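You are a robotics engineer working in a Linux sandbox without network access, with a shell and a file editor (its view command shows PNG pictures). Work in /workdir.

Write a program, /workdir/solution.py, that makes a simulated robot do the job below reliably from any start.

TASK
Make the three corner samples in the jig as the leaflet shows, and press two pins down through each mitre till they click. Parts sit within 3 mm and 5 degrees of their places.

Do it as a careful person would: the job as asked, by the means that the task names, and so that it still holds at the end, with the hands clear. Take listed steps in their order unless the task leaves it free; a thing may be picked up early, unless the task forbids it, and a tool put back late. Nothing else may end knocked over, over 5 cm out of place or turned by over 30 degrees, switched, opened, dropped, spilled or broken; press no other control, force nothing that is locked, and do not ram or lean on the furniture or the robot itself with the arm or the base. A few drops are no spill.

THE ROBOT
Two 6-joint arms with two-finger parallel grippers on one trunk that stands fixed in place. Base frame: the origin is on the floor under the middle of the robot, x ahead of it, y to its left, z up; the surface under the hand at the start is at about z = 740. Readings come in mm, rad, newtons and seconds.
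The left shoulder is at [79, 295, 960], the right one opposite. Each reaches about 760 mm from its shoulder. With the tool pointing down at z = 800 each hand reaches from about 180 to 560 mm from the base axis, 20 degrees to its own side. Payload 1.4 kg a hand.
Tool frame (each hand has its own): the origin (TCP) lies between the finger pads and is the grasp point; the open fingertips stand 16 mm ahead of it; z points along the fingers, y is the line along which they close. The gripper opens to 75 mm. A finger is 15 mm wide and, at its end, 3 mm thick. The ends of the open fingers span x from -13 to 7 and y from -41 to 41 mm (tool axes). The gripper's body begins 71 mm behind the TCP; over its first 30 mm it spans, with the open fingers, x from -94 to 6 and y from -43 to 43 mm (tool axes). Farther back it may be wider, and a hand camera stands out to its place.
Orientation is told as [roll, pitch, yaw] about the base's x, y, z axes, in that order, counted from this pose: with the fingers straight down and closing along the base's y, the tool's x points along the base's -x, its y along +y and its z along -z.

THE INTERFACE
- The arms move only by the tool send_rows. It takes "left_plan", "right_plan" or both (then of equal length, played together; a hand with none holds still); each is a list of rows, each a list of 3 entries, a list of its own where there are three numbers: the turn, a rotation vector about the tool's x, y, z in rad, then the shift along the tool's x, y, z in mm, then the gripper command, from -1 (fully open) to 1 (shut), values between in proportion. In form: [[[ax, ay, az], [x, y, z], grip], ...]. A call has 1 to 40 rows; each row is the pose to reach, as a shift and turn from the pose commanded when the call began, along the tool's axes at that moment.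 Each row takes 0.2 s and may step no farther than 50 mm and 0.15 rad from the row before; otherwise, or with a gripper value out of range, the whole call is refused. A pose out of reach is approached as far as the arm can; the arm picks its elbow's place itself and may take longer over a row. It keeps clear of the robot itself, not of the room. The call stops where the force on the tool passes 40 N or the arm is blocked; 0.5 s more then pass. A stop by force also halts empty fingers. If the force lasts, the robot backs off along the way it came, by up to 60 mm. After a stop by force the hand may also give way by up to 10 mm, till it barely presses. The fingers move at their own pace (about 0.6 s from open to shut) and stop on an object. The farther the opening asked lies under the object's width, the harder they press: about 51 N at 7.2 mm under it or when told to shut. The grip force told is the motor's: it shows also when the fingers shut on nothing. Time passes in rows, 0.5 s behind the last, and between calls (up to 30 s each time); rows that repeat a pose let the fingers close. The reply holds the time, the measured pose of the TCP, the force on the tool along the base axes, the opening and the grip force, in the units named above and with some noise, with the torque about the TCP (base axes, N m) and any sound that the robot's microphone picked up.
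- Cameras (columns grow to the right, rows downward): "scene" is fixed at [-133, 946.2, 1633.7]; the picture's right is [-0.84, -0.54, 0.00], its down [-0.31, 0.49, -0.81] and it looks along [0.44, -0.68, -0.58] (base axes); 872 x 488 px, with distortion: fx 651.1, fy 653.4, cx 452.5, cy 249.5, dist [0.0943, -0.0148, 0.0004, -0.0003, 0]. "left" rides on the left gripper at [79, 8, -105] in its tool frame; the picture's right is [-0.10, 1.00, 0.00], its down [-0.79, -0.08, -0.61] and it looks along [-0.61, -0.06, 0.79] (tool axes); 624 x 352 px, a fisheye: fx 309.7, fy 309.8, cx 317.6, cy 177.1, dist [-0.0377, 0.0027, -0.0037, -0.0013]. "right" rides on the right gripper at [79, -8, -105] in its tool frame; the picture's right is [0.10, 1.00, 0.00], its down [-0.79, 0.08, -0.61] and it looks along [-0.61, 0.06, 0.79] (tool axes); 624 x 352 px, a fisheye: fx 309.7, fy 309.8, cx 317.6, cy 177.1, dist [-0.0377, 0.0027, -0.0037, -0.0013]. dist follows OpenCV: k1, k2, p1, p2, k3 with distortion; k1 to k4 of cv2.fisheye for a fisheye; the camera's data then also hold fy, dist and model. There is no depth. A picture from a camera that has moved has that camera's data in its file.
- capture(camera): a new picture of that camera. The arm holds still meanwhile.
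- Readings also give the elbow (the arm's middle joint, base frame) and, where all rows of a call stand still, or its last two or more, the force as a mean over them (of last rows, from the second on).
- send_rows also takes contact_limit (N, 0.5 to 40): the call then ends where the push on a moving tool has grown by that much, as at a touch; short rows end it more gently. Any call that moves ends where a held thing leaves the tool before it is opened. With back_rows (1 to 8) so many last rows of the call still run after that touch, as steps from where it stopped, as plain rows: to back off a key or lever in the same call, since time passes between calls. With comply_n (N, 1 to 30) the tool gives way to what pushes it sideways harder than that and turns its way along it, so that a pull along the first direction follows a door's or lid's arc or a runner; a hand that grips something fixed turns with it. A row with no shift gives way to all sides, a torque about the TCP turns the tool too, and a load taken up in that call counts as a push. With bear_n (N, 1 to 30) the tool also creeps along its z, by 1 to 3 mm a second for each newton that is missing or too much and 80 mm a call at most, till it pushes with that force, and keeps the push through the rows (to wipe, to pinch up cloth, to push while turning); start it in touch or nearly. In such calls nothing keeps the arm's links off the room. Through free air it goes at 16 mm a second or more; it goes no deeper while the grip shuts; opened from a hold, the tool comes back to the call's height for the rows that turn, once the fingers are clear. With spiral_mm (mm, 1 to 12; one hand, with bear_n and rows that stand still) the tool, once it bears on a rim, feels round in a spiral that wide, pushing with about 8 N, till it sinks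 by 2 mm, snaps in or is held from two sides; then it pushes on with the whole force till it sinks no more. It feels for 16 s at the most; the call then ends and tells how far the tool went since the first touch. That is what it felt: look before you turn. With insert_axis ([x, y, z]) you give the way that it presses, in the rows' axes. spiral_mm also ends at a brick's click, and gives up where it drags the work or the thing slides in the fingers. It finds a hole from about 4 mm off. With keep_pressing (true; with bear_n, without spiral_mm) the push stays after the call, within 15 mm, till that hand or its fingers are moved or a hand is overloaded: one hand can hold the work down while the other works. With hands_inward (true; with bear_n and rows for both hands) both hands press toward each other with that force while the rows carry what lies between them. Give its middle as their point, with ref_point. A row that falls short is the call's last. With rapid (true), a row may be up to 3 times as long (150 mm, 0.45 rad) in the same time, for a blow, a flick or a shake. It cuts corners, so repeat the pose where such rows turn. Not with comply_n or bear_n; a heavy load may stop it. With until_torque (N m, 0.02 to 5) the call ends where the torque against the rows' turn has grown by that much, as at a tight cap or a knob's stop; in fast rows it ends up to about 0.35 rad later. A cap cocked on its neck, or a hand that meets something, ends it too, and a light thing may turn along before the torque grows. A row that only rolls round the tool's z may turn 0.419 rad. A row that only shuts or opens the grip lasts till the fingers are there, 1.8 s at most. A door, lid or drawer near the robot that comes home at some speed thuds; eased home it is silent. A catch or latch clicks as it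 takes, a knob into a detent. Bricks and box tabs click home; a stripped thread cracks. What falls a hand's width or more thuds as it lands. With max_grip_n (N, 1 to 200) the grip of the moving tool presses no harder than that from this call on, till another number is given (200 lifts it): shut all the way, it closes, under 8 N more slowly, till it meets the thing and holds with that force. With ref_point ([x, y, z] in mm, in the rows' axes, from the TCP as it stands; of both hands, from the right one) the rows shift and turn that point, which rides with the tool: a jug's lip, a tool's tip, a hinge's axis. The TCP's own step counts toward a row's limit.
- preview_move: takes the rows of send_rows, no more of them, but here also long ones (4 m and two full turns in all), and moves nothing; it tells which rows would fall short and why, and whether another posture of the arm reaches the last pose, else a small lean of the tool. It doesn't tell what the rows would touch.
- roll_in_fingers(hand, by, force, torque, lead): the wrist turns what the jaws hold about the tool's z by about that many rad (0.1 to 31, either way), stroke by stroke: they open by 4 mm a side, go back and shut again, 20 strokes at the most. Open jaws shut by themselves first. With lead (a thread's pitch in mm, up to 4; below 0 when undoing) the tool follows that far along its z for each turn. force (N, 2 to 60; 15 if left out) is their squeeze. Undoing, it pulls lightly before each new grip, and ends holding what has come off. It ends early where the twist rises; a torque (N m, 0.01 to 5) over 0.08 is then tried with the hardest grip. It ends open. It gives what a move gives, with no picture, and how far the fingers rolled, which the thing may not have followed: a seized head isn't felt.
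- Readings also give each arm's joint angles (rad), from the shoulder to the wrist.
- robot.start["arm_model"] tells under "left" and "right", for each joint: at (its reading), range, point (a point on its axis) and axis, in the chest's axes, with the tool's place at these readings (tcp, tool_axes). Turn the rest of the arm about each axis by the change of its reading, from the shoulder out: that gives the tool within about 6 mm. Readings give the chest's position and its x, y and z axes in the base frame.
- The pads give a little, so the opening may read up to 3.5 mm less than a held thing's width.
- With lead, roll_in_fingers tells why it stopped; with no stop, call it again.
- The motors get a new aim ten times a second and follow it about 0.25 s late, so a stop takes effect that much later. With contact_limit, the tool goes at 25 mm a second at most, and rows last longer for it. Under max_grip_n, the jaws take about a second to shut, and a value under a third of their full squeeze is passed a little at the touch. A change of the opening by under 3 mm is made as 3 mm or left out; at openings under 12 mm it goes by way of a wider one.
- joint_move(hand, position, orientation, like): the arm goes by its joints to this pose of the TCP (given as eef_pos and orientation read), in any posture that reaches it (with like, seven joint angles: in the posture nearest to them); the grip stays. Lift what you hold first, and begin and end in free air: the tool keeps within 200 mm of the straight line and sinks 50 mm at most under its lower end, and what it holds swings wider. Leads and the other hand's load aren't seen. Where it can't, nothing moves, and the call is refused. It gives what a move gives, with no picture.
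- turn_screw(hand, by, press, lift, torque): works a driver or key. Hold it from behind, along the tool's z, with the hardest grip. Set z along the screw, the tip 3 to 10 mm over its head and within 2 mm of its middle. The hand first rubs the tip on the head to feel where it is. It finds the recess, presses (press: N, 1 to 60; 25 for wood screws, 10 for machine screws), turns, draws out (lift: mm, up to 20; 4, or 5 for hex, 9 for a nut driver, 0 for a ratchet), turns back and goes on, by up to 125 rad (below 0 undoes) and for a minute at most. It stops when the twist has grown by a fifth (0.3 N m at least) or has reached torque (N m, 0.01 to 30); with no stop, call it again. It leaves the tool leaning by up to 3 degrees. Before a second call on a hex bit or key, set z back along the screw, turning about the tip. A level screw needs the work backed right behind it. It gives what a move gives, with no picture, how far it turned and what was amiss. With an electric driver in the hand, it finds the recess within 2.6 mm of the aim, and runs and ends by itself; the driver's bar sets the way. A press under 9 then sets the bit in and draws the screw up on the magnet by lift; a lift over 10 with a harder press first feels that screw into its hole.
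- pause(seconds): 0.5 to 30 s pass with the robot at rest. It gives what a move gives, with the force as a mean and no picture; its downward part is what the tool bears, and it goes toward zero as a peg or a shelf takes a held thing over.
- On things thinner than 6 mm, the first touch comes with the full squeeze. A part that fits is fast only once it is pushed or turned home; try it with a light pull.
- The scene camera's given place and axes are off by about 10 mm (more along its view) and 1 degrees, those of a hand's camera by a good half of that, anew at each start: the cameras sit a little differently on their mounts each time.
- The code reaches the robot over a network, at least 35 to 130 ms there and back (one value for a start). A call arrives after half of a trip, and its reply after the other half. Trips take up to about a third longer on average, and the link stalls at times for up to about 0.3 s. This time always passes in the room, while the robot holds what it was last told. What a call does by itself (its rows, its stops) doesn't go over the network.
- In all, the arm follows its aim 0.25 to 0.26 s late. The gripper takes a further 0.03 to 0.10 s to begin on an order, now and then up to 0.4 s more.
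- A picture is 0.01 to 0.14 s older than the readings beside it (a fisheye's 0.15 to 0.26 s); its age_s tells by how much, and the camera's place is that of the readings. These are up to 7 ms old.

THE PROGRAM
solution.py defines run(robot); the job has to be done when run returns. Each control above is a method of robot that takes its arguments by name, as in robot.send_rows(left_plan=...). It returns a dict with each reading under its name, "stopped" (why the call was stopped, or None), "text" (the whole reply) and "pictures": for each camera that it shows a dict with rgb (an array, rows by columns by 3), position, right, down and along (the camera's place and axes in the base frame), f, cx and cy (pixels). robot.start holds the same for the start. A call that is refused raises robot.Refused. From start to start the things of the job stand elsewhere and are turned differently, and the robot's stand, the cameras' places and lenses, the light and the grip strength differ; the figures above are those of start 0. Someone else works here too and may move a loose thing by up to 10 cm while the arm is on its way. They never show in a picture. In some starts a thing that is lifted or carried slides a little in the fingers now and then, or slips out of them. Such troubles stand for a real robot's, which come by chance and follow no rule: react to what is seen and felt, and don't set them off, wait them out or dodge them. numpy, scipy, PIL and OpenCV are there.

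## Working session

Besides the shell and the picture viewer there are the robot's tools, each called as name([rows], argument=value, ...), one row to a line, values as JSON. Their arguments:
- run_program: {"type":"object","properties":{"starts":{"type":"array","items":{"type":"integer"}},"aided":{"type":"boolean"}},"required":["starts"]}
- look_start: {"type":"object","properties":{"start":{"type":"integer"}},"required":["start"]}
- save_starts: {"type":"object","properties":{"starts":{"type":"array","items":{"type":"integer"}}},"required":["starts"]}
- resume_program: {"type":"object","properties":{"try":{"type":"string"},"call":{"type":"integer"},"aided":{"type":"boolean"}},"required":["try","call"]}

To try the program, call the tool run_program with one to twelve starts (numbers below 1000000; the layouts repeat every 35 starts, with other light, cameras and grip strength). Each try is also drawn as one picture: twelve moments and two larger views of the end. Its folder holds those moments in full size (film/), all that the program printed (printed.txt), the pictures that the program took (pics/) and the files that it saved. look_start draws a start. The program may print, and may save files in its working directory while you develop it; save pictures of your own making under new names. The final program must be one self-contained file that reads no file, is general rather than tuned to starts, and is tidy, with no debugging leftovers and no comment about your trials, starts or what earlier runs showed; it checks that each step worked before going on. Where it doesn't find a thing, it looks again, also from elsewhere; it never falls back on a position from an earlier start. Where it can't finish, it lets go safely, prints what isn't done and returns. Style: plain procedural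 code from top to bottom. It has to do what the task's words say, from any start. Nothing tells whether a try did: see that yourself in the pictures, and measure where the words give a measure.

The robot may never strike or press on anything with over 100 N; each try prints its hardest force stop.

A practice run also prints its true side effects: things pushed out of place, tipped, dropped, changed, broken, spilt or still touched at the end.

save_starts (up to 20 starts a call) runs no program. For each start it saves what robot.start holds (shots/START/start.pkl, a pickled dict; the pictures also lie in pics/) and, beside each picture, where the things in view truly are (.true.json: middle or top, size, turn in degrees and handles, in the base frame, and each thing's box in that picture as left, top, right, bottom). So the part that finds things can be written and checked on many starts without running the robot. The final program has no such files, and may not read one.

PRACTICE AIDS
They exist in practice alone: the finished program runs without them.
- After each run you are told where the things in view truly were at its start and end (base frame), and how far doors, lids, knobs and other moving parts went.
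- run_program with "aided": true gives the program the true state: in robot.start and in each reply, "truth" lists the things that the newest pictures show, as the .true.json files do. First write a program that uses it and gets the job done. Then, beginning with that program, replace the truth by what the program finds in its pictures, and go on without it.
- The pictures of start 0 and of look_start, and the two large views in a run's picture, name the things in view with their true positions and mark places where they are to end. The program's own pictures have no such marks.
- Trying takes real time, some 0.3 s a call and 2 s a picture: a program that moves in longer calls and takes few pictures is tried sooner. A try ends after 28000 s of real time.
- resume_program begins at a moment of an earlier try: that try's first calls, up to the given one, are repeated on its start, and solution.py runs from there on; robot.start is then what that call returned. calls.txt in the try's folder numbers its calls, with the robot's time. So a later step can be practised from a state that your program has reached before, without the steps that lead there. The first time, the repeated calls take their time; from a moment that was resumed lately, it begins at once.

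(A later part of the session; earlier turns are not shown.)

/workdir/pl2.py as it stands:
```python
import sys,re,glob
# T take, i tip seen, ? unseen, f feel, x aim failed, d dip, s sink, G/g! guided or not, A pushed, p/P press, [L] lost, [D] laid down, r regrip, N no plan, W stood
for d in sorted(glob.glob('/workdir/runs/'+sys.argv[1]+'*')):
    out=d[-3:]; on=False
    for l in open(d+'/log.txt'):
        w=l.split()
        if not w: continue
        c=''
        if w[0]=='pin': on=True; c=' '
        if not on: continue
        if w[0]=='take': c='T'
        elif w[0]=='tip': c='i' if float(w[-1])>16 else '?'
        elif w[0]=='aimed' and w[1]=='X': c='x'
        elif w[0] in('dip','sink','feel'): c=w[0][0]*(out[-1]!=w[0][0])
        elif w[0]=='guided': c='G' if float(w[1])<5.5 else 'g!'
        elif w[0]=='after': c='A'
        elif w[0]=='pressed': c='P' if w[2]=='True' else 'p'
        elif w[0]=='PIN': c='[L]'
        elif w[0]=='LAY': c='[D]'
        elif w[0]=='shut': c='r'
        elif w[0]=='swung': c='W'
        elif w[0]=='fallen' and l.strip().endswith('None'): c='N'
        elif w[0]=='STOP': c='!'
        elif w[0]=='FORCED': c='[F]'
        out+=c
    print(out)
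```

run_program(starts=[421,422,426,429,430,434,435,437,439,440,443,448], aided=true)

```text
start 421: the program ran to its end; ended at 2119 s after 960 calls; force stops 0; side effects: none; picture: runs/049_start421/film.png
truly, at the start (base frame, mm): upright sample leg middle [329.0, 112.0, 799.0], turned -96.0 degrees; lying sample leg middle [360.0, -345.0, 764.0], turned 41.0 degrees; upright sample leg middle [682.0, 76.0, 784.0], turned 89.0 degrees; lying sample leg middle [322.0, 25.0, 764.0], turned 73.0 degrees; upright sample leg middle [385.0, -86.0, 799.0], turned -22.0 degrees; lying sample leg middle [386.0, -244.0, 764.0], turned -41.0 degrees; keepsake button middle [333.0, 438.0, 750.0], turned -90.0 degrees; corner sample job board middle [480.0, -82.0, 757.0], turned -90.0 degrees; pinning jig middle [540.0, -82.0, 798.0], turned -90.0 degrees; peg holder middle [333.0, 498.0, 744.0], turned -90.0 degrees
truly, at the end (base frame, mm): upright sample leg middle [540.0, 78.0, 811.0], turned -90.0 degrees; lying sample leg middle [540.0, 43.0, 846.0], turned -90.0 degrees; upright sample leg middle [682.0, 75.0, 784.0], turned 89.0 degrees; lying sample leg middle [322.0, 25.0, 764.0], turned 73.0 degrees; upright sample leg middle [540.0, -172.0, 811.0], turned -90.0 degrees; lying sample leg middle [540.0, -208.0, 846.0], turned -90.0 degrees; corner pin middle [540.0, 86.0, 850.0], turned -75.0 degrees; corner pin middle [420.0, -62.0, 761.0], turned -90.0 degrees
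seated [1, 0, 1, 1, 0, 1] pinned 4 t 2119 pics 258 cpu 781 real 3333

start 422: the program ran to its end; ended at 1120 s after 965 calls; force stops 0; side effects: none; picture: runs/049_start422/film.png
truly, at the start (base frame, mm): upright sample leg middle [632.0, 43.0, 749.0], turned -23.0 degrees; lying sample leg middle [625.0, -449.0, 749.0], turned 86.0 degrees; upright sample leg middle [411.0, -29.0, 799.0], turned -166.0 degrees; lying sample leg middle [277.0, -134.0, 764.0], turned 141.0 degrees; upright sample leg middle [474.0, 232.0, 799.0], turned 146.0 degrees; lying sample leg middle [566.0, -174.0, 764.0], turned 99.0 degrees; corner sample job board middle [430.0, -82.0, 757.0], turned -90.0 degrees; pinning jig middle [490.0, -82.0, 798.0], turned -90.0 degrees; keepsake button middle [283.0, 438.0, 750.0], turned -90.0 degrees
truly, at the end (base frame, mm): upright sample leg middle [490.0, 78.0, 811.0], turned -90.0 degrees; lying sample leg middle [490.0, 43.0, 846.0], turned -90.0 degrees; upright sample leg middle [490.0, -47.0, 811.0], turned -90.0 degrees; lying sample leg middle [490.0, -82.0, 846.0], turned -90.0 degrees; upright sample leg middle [490.0, -172.0, 811.0], turned -90.0 degrees; lying sample leg middle [490.0, -207.0, 846.0], turned -90.0 degrees; corner pin middle [490.0, 86.0, 849.0], turned -39.0 degrees
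seated [1, 1, 1, 1, 1, 1] pinned 6 t 1120 pics 264 cpu 117 real 2321

start 426: the program ran to its end; ended at 1258 s after 1050 calls; force stops 0; side effects: none; picture: runs/049_start426/film.png
truly, at the start (base frame, mm): upright sample leg middle [468.0, 328.0, 799.0], turned -123.0 degrees; lying sample leg middle [390.0, -160.0, 764.0], turned -5.0 degrees; upright sample leg middle [691.0, 377.0, 799.0], turned 160.0 degrees; lying sample leg middle [436.0, 47.0, 764.0], turned 88.0 degrees; upright sample leg middle [454.0, 403.0, 799.0], turned 126.0 degrees; lying sample leg middle [367.0, -81.0, 764.0], turned 50.0 degrees; corner sample job board middle [530.0, 18.0, 757.0], turned -90.0 degrees; pinning jig middle [590.0, 18.0, 798.0], turned -90.0 degrees; keepsake button middle [383.0, 538.0, 750.0], turned -90.0 degrees
truly, at the end (base frame, mm): upright sample leg middle [589.0, 178.0, 811.0], turned -91.0 degrees; lying sample leg middle [590.0, 143.0, 846.0], turned -90.0 degrees; upright sample leg middle [590.0, 53.0, 811.0], turned -91.0 degrees; lying sample leg middle [590.0, 18.0, 846.0], turned -91.0 degrees; upright sample leg middle [590.0, -72.0, 811.0], turned -90.0 degrees; lying sample leg middle [590.0, -107.0, 846.0], turned -90.0 degrees; corner pin middle [590.0, 186.0, 850.0], turned 113.0 degrees
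seated [1, 1, 1, 1, 1, 1] pinned 6 t 1258 pics 280 cpu 95 real 2731

start 429: the program ran to its end; ended at 1003 s after 863 calls; force stops 0; side effects: none; picture: runs/049_start429/film.png
truly, at the start (base frame, mm): upright sample leg middle [467.0, 183.0, 799.0], turned -117.0 degrees; lying sample leg middle [351.0, -216.0, 764.0], turned -8.0 degrees; upright sample leg middle [319.0, 204.0, 799.0], turned 146.0 degrees; lying sample leg middle [633.0, -429.0, 764.0], turned -7.0 degrees; upright sample leg middle [304.0, 84.0, 790.0], turned 53.0 degrees; lying sample leg middle [633.0, -273.0, 764.0], turned 96.0 degrees; corner sample job board middle [480.0, -82.0, 757.0], turned -90.0 degrees; pinning jig middle [540.0, -82.0, 798.0], turned -90.0 degrees; keepsake button middle [333.0, 438.0, 750.0], turned -90.0 degrees
truly, at the end (base frame, mm): upright sample leg middle [540.0, 78.0, 811.0], turned -90.0 degrees; lying sample leg middle [540.0, 43.0, 846.0], turned -90.0 degrees; upright sample leg middle [541.0, -47.0, 811.0], turned -90.0 degrees; lying sample leg middle [540.0, -82.0, 846.0], turned -90.0 degrees; upright sample leg middle [540.0, -172.0, 811.0], turned -90.0 degrees; lying sample leg middle [540.0, -207.0, 846.0], turned -90.0 degrees; corner pin middle [540.0, 86.0, 850.0], turned -88.0 degrees
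seated [1, 1, 1, 1, 1, 1] pinned 6 t 1003 pics 232 cpu 85 real 2304

start 430: the program ran to its end; ended at 1271 s after 1018 calls; force stops 0; side effects: none; picture: runs/049_start430/film.png
truly, at the start (base frame, mm): upright sample leg middle [374.0, 430.0, 799.0], turned -37.0 degrees; lying sample leg middle [518.0, -283.0, 764.0], turned -86.0 degrees; upright sample leg middle [605.0, 369.0, 799.0], turned -108.0 degrees; lying sample leg middle [322.0, -36.0, 764.0], turned 100.0 degrees; upright sample leg middle [627.0, 325.0, 799.0], turned 21.0 degrees; lying sample leg middle [632.0, 36.0, 764.0], turned 68.0 degrees; corner sample job board middle [480.0, 68.0, 757.0], turned -90.0 degrees; pinning jig middle [540.0, 68.0, 798.0], turned -90.0 degrees; keepsake button middle [333.0, 588.0, 750.0], turned -90.0 degrees
truly, at the end (base frame, mm): upright sample leg middle [540.0, 228.0, 811.0], turned -90.0 degrees; lying sample leg middle [540.0, 193.0, 846.0], turned -90.0 degrees; upright sample leg middle [541.0, 103.0, 811.0], turned -90.0 degrees; lying sample leg middle [540.0, 68.0, 846.0], turned -90.0 degrees; upright sample leg middle [540.0, -22.0, 811.0], turned -90.0 degrees; lying sample leg middle [540.0, -57.0, 846.0], turned -91.0 degrees; keepsake button middle [333.0, 588.0, 750.0], turned -90.0 degrees; peg holder middle [333.0, 648.0, 744.0], turned -90.0 degrees; keepsake plate middle [333.0, 688.0, 750.0], turned -90.0 degrees
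seated [1, 1, 1, 1, 1, 1] pinned 6 t 1270 pics 269 cpu 97 real 2683

start 434: the program ran to its end; ended at 1707 s after 1306 calls; force stops 0; side effects: none; picture: runs/049_start434/film.png
truly, at the start (base frame, mm): upright sample leg middle [527.0, 347.0, 799.0], turned 3.0 degrees; lying sample leg middle [467.0, 84.0, 764.0], turned 57.0 degrees; upright sample leg middle [730.0, 469.0, 799.0], turned -141.0 degrees; lying sample leg middle [534.0, -309.0, 764.0], turned 88.0 degrees; upright sample leg middle [581.0, 398.0, 799.0], turned 38.0 degrees; lying sample leg middle [509.0, -130.0, 764.0], turned -89.0 degrees; corner sample job board middle [580.0, 68.0, 757.0], turned -90.0 degrees; pinning jig middle [640.0, 68.0, 798.0], turned -90.0 degrees
truly, at the end (base frame, mm): upright sample leg middle [604.0, 226.0, 811.0], turned -92.0 degrees; lying sample leg middle [604.0, 190.0, 846.0], turned -92.0 degrees; upright sample leg middle [602.0, 100.0, 811.0], turned -92.0 degrees; lying sample leg middle [601.0, 65.0, 846.0], turned -91.0 degrees; upright sample leg middle [600.0, -24.0, 811.0], turned -92.0 degrees; lying sample leg middle [599.0, -59.0, 846.0], turned -91.0 degrees; corner pin middle [605.0, 234.0, 851.0], turned -79.0 degrees
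seated [1, 1, 1, 1, 1, 1] pinned 6 t 1707 pics 334 cpu 200 real 3368

start 435: the program ran to its end; ended at 1201 s after 910 calls; force stops 0; side effects: none; picture: runs/049_start435/film.png
truly, at the start (base frame, mm): upright sample leg middle [271.0, 123.0, 799.0], turned 174.0 degrees; lying sample leg middle [315.0, -270.0, 764.0], turned -177.0 degrees; upright sample leg middle [235.0, 297.0, 799.0], turned -63.0 degrees; lying sample leg middle [241.0, -114.0, 764.0], turned 29.0 degrees; upright sample leg middle [403.0, 225.0, 799.0], turned -103.0 degrees; lying sample leg middle [597.0, -364.0, 755.0], turned 111.0 degrees; pinning jig middle [440.0, -32.0, 798.0], turned -90.0 degrees; corner sample job board middle [380.0, -32.0, 757.0], turned -90.0 degrees; keepsake button middle [233.0, 488.0, 750.0], turned -90.0 degrees; leaflet middle [714.0, -46.0, 873.0], turned -100.0 degrees
truly, at the end (base frame, mm): upright sample leg middle [439.0, 128.0, 811.0], turned -90.0 degrees; lying sample leg middle [440.0, 93.0, 846.0], turned -90.0 degrees; upright sample leg middle [439.0, 3.0, 811.0], turned -90.0 degrees; lying sample leg middle [439.0, -32.0, 846.0], turned -90.0 degrees; upright sample leg middle [439.0, -122.0, 811.0], turned -90.0 degrees; lying sample leg middle [440.0, -157.0, 846.0], turned -90.0 degrees; corner pin middle [439.0, 136.0, 851.0], turned -73.0 degrees; corner pin middle [439.0, -114.0, 849.0], turned -102.0 degrees; keepsake button middle [233.0, 488.0, 750.0], turned -90.0 degrees; peg holder middle [233.0, 548.0, 744.0], turned -90.0 degrees; keepsake plate middle [233.0, 588.0, 750.0], turned -90.0 degrees
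seated [1, 1, 1, 1, 1, 1] pinned 6 t 1201 pics 256 cpu 104 real 2567

start 437: the program ran to its end; ended at 1057 s after 837 calls; force stops 0; side effects: none; picture: runs/049_start437/film.png
truly, at the start (base frame, mm): upright sample leg middle [390.0, 322.0, 799.0], turned -43.0 degrees; lying sample leg middle [342.0, -426.0, 764.0], turned -24.0 degrees; upright sample leg middle [462.0, 257.0, 799.0], turned -32.0 degrees; lying sample leg middle [300.0, 8.0, 764.0], turned 96.0 degrees; upright sample leg middle [406.0, 190.0, 799.0], turned 36.0 degrees; lying sample leg middle [329.0, -138.0, 764.0], turned 76.0 degrees; corner pin middle [370.0, 68.0, 761.0], turned -90.0 degrees; corner sample job board middle [430.0, -32.0, 757.0], turned -90.0 degrees; pinning jig middle [490.0, -32.0, 798.0], turned -90.0 degrees; keepsake button middle [283.0, 488.0, 750.0], turned -90.0 degrees
truly, at the end (base frame, mm): upright sample leg middle [489.0, 128.0, 811.0], turned -90.0 degrees; lying sample leg middle [490.0, 93.0, 846.0], turned -90.0 degrees; upright sample leg middle [490.0, 3.0, 811.0], turned -90.0 degrees; lying sample leg middle [490.0, -32.0, 846.0], turned -90.0 degrees; upright sample leg middle [490.0, -122.0, 811.0], turned -90.0 degrees; lying sample leg middle [490.0, -157.0, 846.0], turned -90.0 degrees; corner pin middle [489.0, 136.0, 849.0], turned -72.0 degrees; corner pin middle [490.0, 11.0, 851.0], turned -82.0 degrees; corner pin middle [490.0, 2.0, 849.0], turned -92.0 degrees; corner pin middle [490.0, -114.0, 849.0], turned -148.0 degrees; corner pin middle [490.0, -123.0, 849.0], turned -83.0 degrees
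seated [1, 1, 1, 1, 1, 1] pinned 6 t 1056 pics 241 cpu 89 real 2192

start 439: the program ran to its end; ended at 896 s after 763 calls; force stops 0; side effects: none; picture: runs/049_start439/film.png
truly, at the start (base frame, mm): upright sample leg middle [385.0, 162.0, 799.0], turned 54.0 degrees; lying sample leg middle [226.0, -216.0, 764.0], turned -93.0 degrees; upright sample leg middle [315.0, 285.0, 799.0], turned -150.0 degrees; lying sample leg middle [272.0, -330.0, 764.0], turned 16.0 degrees; upright sample leg middle [265.0, 70.0, 799.0], turned 80.0 degrees; lying sample leg middle [251.0, -472.0, 758.0], turned 134.0 degrees; pinning jig middle [440.0, -82.0, 798.0], turned -90.0 degrees; corner sample job board middle [380.0, -82.0, 757.0], turned -90.0 degrees; keepsake button middle [233.0, 438.0, 750.0], turned -90.0 degrees
truly, at the end (base frame, mm): upright sample leg middle [440.0, 78.0, 811.0], turned -90.0 degrees; lying sample leg middle [440.0, 43.0, 846.0], turned -89.0 degrees; upright sample leg middle [440.0, -47.0, 811.0], turned -90.0 degrees; lying sample leg middle [440.0, -82.0, 846.0], turned -90.0 degrees; upright sample leg middle [440.0, -172.0, 811.0], turned -90.0 degrees; lying sample leg middle [440.0, -207.0, 846.0], turned -90.0 degrees; corner pin middle [440.0, 86.0, 849.0], turned -79.0 degrees; corner pin middle [440.0, -164.0, 851.0], turned -109.0 degrees; keepsake button middle [233.0, 438.0, 750.0], turned -90.0 degrees; peg holder middle [233.0, 498.0, 744.0], turned -90.0 degrees; keepsake plate middle [233.0, 538.0, 750.0], turned -90.0 degrees
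seated [1, 1, 1, 1, 1, 1] pinned 6 t 896 pics 218 cpu 71 real 1980

start 440: the program ran to its end; ended at 1164 s after 965 calls; force stops 0; side effects: none; picture: runs/049_start440/film.png
truly, at the start (base frame, mm): upright sample leg middle [672.0, 287.0, 799.0], turned 30.0 degrees; lying sample leg middle [488.0, -438.0, 764.0], turned -14.0 degrees; upright sample leg middle [580.0, 260.0, 799.0], turned -153.0 degrees; lying sample leg middle [398.0, -195.0, 764.0], turned 88.0 degrees; upright sample leg middle [525.0, 199.0, 799.0], turned 160.0 degrees; lying sample leg middle [664.0, -382.0, 764.0], turned 119.0 degrees; corner sample job board middle [530.0, -32.0, 757.0], turned -90.0 degrees; pinning jig middle [590.0, -32.0, 798.0], turned -90.0 degrees
truly, at the end (base frame, mm): upright sample leg middle [590.0, 128.0, 811.0], turned -91.0 degrees; lying sample leg middle [590.0, 93.0, 846.0], turned -91.0 degrees; upright sample leg middle [590.0, 3.0, 811.0], turned -90.0 degrees; lying sample leg middle [590.0, -32.0, 846.0], turned -90.0 degrees; upright sample leg middle [590.0, -122.0, 811.0], turned -90.0 degrees; lying sample leg middle [590.0, -157.0, 846.0], turned -90.0 degrees; corner pin middle [590.0, 136.0, 850.0], turned -80.0 degrees; keepsake button middle [383.0, 488.0, 750.0], turned -90.0 degrees; peg holder middle [383.0, 548.0, 744.0], turned -90.0 degrees; keepsake plate middle [383.0, 588.0, 750.0], turned -90.0 degrees
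seated [1, 1, 1, 1, 1, 1] pinned 6 t 1164 pics 247 cpu 86 real 2454

start 443: the program ran to its end; ended at 1186 s after 996 calls; force stops 0; side effects: none; picture: runs/049_start443/film.png
truly, at the start (base frame, mm): upright sample leg middle [307.0, 207.0, 799.0], turned -158.0 degrees; lying sample leg middle [506.0, -513.0, 764.0], turned 83.0 degrees; upright sample leg middle [517.0, 245.0, 799.0], turned -72.0 degrees; lying sample leg middle [254.0, -320.0, 764.0], turned -90.0 degrees; upright sample leg middle [194.0, 127.0, 790.0], turned -171.0 degrees; lying sample leg middle [340.0, -523.0, 764.0], turned -179.0 degrees; pinning jig middle [440.0, -132.0, 798.0], turned -90.0 degrees; corner sample job board middle [380.0, -132.0, 757.0], turned -90.0 degrees; keepsake button middle [233.0, 388.0, 750.0], turned -90.0 degrees; leaflet middle [707.0, -181.0, 873.0], turned -101.0 degrees
truly, at the end (base frame, mm): upright sample leg middle [439.0, 28.0, 811.0], turned -90.0 degrees; lying sample leg middle [439.0, -7.0, 846.0], turned -90.0 degrees; upright sample leg middle [439.0, -97.0, 811.0], turned -90.0 degrees; lying sample leg middle [439.0, -132.0, 846.0], turned -90.0 degrees; upright sample leg middle [439.0, -222.0, 811.0], turned -90.0 degrees; lying sample leg middle [439.0, -257.0, 846.0], turned -90.0 degrees; corner pin middle [439.0, 37.0, 851.0], turned -87.0 degrees; keepsake button middle [233.0, 388.0, 750.0], turned -90.0 degrees; peg holder middle [233.0, 448.0, 744.0], turned -90.0 degrees; corner sample job board middle [380.0, -132.0, 757.0], turned -90.0 degrees; pinning jig middle [439.0, -132.0, 798.0], turned -90.0 degrees
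seated [1, 1, 1, 1, 1, 1] pinned 6 t 1186 pics 269 cpu 111 real 2498

start 448: the program ran to its end; ended at 1480 s after 1239 calls; force stops 0; side effects: none; picture: runs/049_start448/film.png
truly, at the start (base frame, mm): upright sample leg middle [475.0, 246.0, 799.0], turned -59.0 degrees; lying sample leg middle [319.0, -151.0, 764.0], turned 36.0 degrees; upright sample leg middle [256.0, 178.0, 799.0], turned 93.0 degrees; lying sample leg middle [226.0, -232.0, 764.0], turned -26.0 degrees; upright sample leg middle [539.0, 387.0, 799.0], turned 62.0 degrees; lying sample leg middle [252.0, -37.0, 764.0], turned 108.0 degrees; pinning jig middle [440.0, 18.0, 798.0], turned -90.0 degrees; corner sample job board middle [380.0, 18.0, 757.0], turned -90.0 degrees; leaflet middle [697.0, 119.0, 873.0], turned -79.0 degrees; keepsake button middle [233.0, 538.0, 750.0], turned -90.0 degrees
truly, at the end (base frame, mm): upright sample leg middle [440.0, 178.0, 811.0], turned -90.0 degrees; lying sample leg middle [440.0, 143.0, 846.0], turned -90.0 degrees; upright sample leg middle [440.0, 53.0, 811.0], turned -90.0 degrees; lying sample leg middle [440.0, 18.0, 846.0], turned -90.0 degrees; upright sample leg middle [440.0, -72.0, 811.0], turned -90.0 degrees; lying sample leg middle [440.0, -108.0, 846.0], turned -90.0 degrees; corner pin middle [440.0, 186.0, 849.0], turned -125.0 degrees; keepsake button middle [233.0, 538.0, 750.0], turned -90.0 degrees; peg holder middle [233.0, 598.0, 744.0], turned -90.0 degrees; keepsake plate middle [233.0, 638.0, 750.0], turned -90.0 degrees
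seated [1, 1, 1, 1, 1, 1] pinned 6 t 1480 pics 340 cpu 120 real 3045
```

```bash
cd /workdir && python pl2.py 049; head -c 5000 runs/049_start421/log.txt | cut -c1-220
```

```text
421 TidsGAdP T?idsGAdP TidsGAdP T?idsGAdP
422 TidsGAdP TidsGAdP TidsGAdP TidsGAdP TidsGAdP TidsGAdP
426 T![L]rrWifidsGAdP TidsGAdP TididsGAdP TidsGAdP TidsGAdP TidsGAdP
429 TidsGAdP TidsGAdP TidsGAdP TidsGAdP TidsGAdP TidsGAdP
430 T![L]rWifidsGAdP TididsGAdP TidsGAdP TidsGAdP TidsGAdP TidsGAdP
434 TididididididididsGAdP TidsGAdP TidsGAdP TididsGAdP TidsGAdP TidsGAdP
435 TidsGAdP TidsGAdP TidsGAdP TidsGAdP TidsGAdP TidsGAdP
437 TidsGAdP TidsGAdP TidsGAdP TidsGAdP TidsGAdP TidsGAdP
439 TidsGAdP TidsGAdP TidsGAdP TidsGAdP TidsGAdP TidsGAdP
440 TidsGAdP TidsGAdP TidsGAdP TidsGAdP TidsGAdP TidsGAdP
443 TidsGAdP TidsGAdP TidsGAdP TidsGAdP TidsGAdP TidsGAdP
448 TididsGAdP Tid![L]!!rrWifidididsGA TidsGAdP TididsGAdP TidsGAdP TidsGAdP
 found 1 14 missing [('upright', 'grey')]
 found 1 15 missing [('upright', 'grey')]
 found 0.7 16 missing [('upright', 'grey')]
 found 0.5 19 missing [('upright', 'grey')]
 found 0.2 22 missing [('upright', 'grey')]
 found 0 25 missing [('upright', 'grey')]
 found 0 28 missing [('upright', 'grey')]
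upright red t 373 right n1 c4.6 w18 skew0.0 from [-101.   -0.   81.] [-0.16  0.07 -0.98] to [ 60. -82. 112.] [ 0.    0.17 -0.98] seat0.0
  leg 32 0.57 92 [-0.3 -0.4 -0.  -3.   0.2 37.9]
  leg 33 0.49 123 [-0.   0.  -0.1 -0.2  0.  -6.1]
  gap 17.3 [-0.3 -0.3  0.2 -9.2 -1.1  6.6]
  grasp 34 0.60 87 [ -0.1   0.3   0.3 -12.8   2.2  -2.7]
  slid? 0.42 0.41
  grasp 35 0.42 87 [ 0.3 -0.  -0.4  0.7 -0.1 -2.4]
  slid? 0.33 0.32
  grasp 36 0.33 77 [ 0.   0.  -0.3  0.1 -2.7  1. ]
  foot [-0.56  1.42 42.11] [ 1.3 -1.3  6.5] | true [-1  0 42] y0 t1 
  foot [-0.14  0.17 40.46] [ 0.9  1.  -0.2] | true [-1  0 40] y0 t0 
  foot [-1.22 -0.48 35.46] [-2.5 -0.8 -1.6] | true [-1  0 35] y0 t0 
  grasp 37 0.33 57 [ 0.  -0.1  0.   2.4 -1.5 -1.1]
  open | true [0 0 0] y0 t0 
  sits 39 [0.41 0.19 0.06 0.05 0.05 0.06 0.05 0.04 0.03] [1 0 0 0 0 0 0 0 0] [ 0.2 -0.  -0.1 -3.2  6.7  3.6] | true [0 0 0] y0 t0 
 found 1 43 missing [('upright', 'grey')]
 found 1 44 missing [('upright', 'grey')]
 found 0.7 45 missing [('upright', 'grey')]
 found 0.5 49 missing [('upright', 'grey')]
 found 0.2 52 missing [('upright', 'grey')]
 found 0 55 missing [('upright', 'grey')]
 found 0 59 missing [('upright', 'grey')]
upright grey t 792 None
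upright black t 792 left n1 c4.1 w18 skew0.0 from [-151.  201.   60.] [-0.04 -0.34 -0.94] to [ 60. 166.  92.] [ 0.   -0.34 -0.94] seat0.0
  leg 64 0.42 61 [-0.1 -0.6  0.2 -0.3  0.1 33.9]
  leg 65 0.41 69 [ 0.  -0.6  0.2 -0.3 -6.  13. ]
  gap 17.3 [ 0.4  0.3 -0.7 -1.  -4.   1.5]
  grasp 66 0.55 65 [-0.   0.2 -0.9 -4.8 -8.2 -2. ]
  grasp 67 0.48 63 [-0.   0.   0.2  0.4  1.7 -0.5]
  grasp 68 0.47 64 [ 0.   0.1 -0.2  0.5 -2.9 -2.1]
  foot [-0.58  0.48 34.43] [-0.4  0.6  0.9] | true [ 0  0 33] y0 t1 
  grasp 69 0.41 54 [ 0.2  0.  -0.2  2.9 -1.1 -1.1]
  open | true [0 0 0] y0 t0 
  sits 71 [0.46 0.29 0.24 0.19 0.19 0.17 0.17 0.09 0.07] [1 0 0 0 0 0 0 0 0] [ 0.3 -0.3 -0.2 -3.  -2.  -1.9] | true [0 0 0] y0 t0 
 found 1 75 missing [('upright', 'grey')]
 found 1 76 missing [('upright', 'grey')]
 found 0.7 77 missing [('upright', 'grey')]
 found 0.5 80 missing [('upright', 'grey')]
 found 0.2 83 missing [('upright', 'grey')]
 found 0 87 missing [('upright', 'grey')]
 found 0 90 missing [('upright', 'grey')]
upright grey t 1173 None
lying red t 1173 right n1 c4.7 w18 skew0.0 from [ -93. -163.   36.] [-0. -0. -1.] to [  57. -126.  121.] [ 0.1 -0.  -1. ] seat1.2
  leg 95 0.75 89 [-0.1 -0.2 -0.1 13.7  2.  -0.4]
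  leg 96 0.67 86 [ 0.2  0.1 -0.   9.6 -7.5 -0.2]
  gap 16.9 [ 0.2 -0.9  0.1 -0.7  1.8 -1.1]
  grasp 97 0.70 54 [ 0.  -0.1  0.6 -8.3 -4.9 -1.6]
  slid? 0.59 0.58
  grasp 98 0.59 50 [-0.  -0.  -0.1 -0.9 -0.8 -1.2]
  slid? 0.48 0.48
  grasp 99 0.48 52 [ 0.1  0.  -0.1 -1.4  1.6  0.4]
  above [ 0.   1.3  9.1 -3.8  1.9 13.7]
  down tilt 6 lift 3.8 [0.54 0.41 0.53] [ 0.7 -0.8  0.1] | true [-1  0  4] y0 t5 
  lean | true [-1  0  4] y0 t5 
  free 22.0 | true [0 0 0] y0 t0 
  tip [ -11.89 -131.62  105.73] [  -9.58 -131.41  111.61] | true [0 0 0] y0 t0 
  tip [ -11.89 -131.62  105.73] [  -7.09 -131.04  123.17] | true [0 0 0] y0 t0 
  open | true [0 0 0] y0 t0 
  sits 101 [0.48 0.21 0.03 0.04 0.25 0.16] [1 0 0 0 0 0] [ 0.3 -0.1 -0.3 -4.9  8.2  0.2] | true [0 0 0] y0 t0 
lying black t 1219 right n2 c8.5 w18 skew0.0 from [-120. -263.   28.] [ 0. -0. -1.] to [-120.   -0.   28.] [ 0.  0. -1.] rest
  leg 102 0.64 85 [-0.3 -0.1 -0.  -1.2  7.1 -1.6]
  leg 103 0.55 89 [-0.1 -0.   0.   6.6  6.8 -0.4]
  gap 17.3 [-1.4  0.1 -0.5 -3.4  3.5 -5.7]
  grasp 104 0.64 52 [-0.4 -0.1 -0.  -5.1  0.8 -2.4]
  grasp 105 0.63 51 [ 0.   0.1 -0.  -6.7  1.  -1.5]
  open | true [-179 -124  -82] y41 t15 
  rests 106 0.04 147 [ -1.2   1.   -0.3   7.3 -10.5 -22.4]
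 found 1 110 missing [('upright', 'grey')]
 found 1 112 missing [('upright', 'grey')]
 found 0.7 113 missing [('upright', 'grey')]
 found 0.5 117 missing [('upright', 'grey')]
 found 0.2 120 missing [('upright', 'grey')]
 found 0 124 missing [('upright', 'grey')]
 found 0 128 missing [('upright', 'grey')]
lying black t 1648 left n3 c14.7 w30 skew0.0 from [-119.   27.   21.] [ 0.22 -0.45 -0.87] to [-120.  252.   65.] [-0.   -0.87 -0.5 ] rest
  leg 132 0.45 155 [-0.   0.5  0.   2.8  0.   1.7]
  leg 133 0.38 200 [ 0.2  0.1 -0.  -4.5  3.9 -1.3]
  gap 29.2 [ 0.9 -1.4 -0.1  1.3 -2.6  1.5]
  grasp 134 0.58 118 [ 0.  -0.1 -0.4  7.9  0.6  2.4]
  grasp 135 0.50 115 [-0.3 -0.2  0.5 -0.9  0.1 -0.1]
  open | true [-180  113  -47] y265 t90 
  rests 136 0.54 156 [-0.1 -1.9 -0.2 -5.6 -3.3 -9.8]
lying black t 1680 left n2 c9.0 w18 skew0.0 from [-122.  238.   61.] [ 0. -0. -1.] to [-121.  239.   61.] [-0. -0. -1.] rest
  leg 137 0.43 101 [ -0.1  -0.1  -0.   -5.3  -4.2 -44.1]
  leg 138 0.32 113 [-0.   0.4 -0.1 -2.8 -2.7 23.7]
  ga
```

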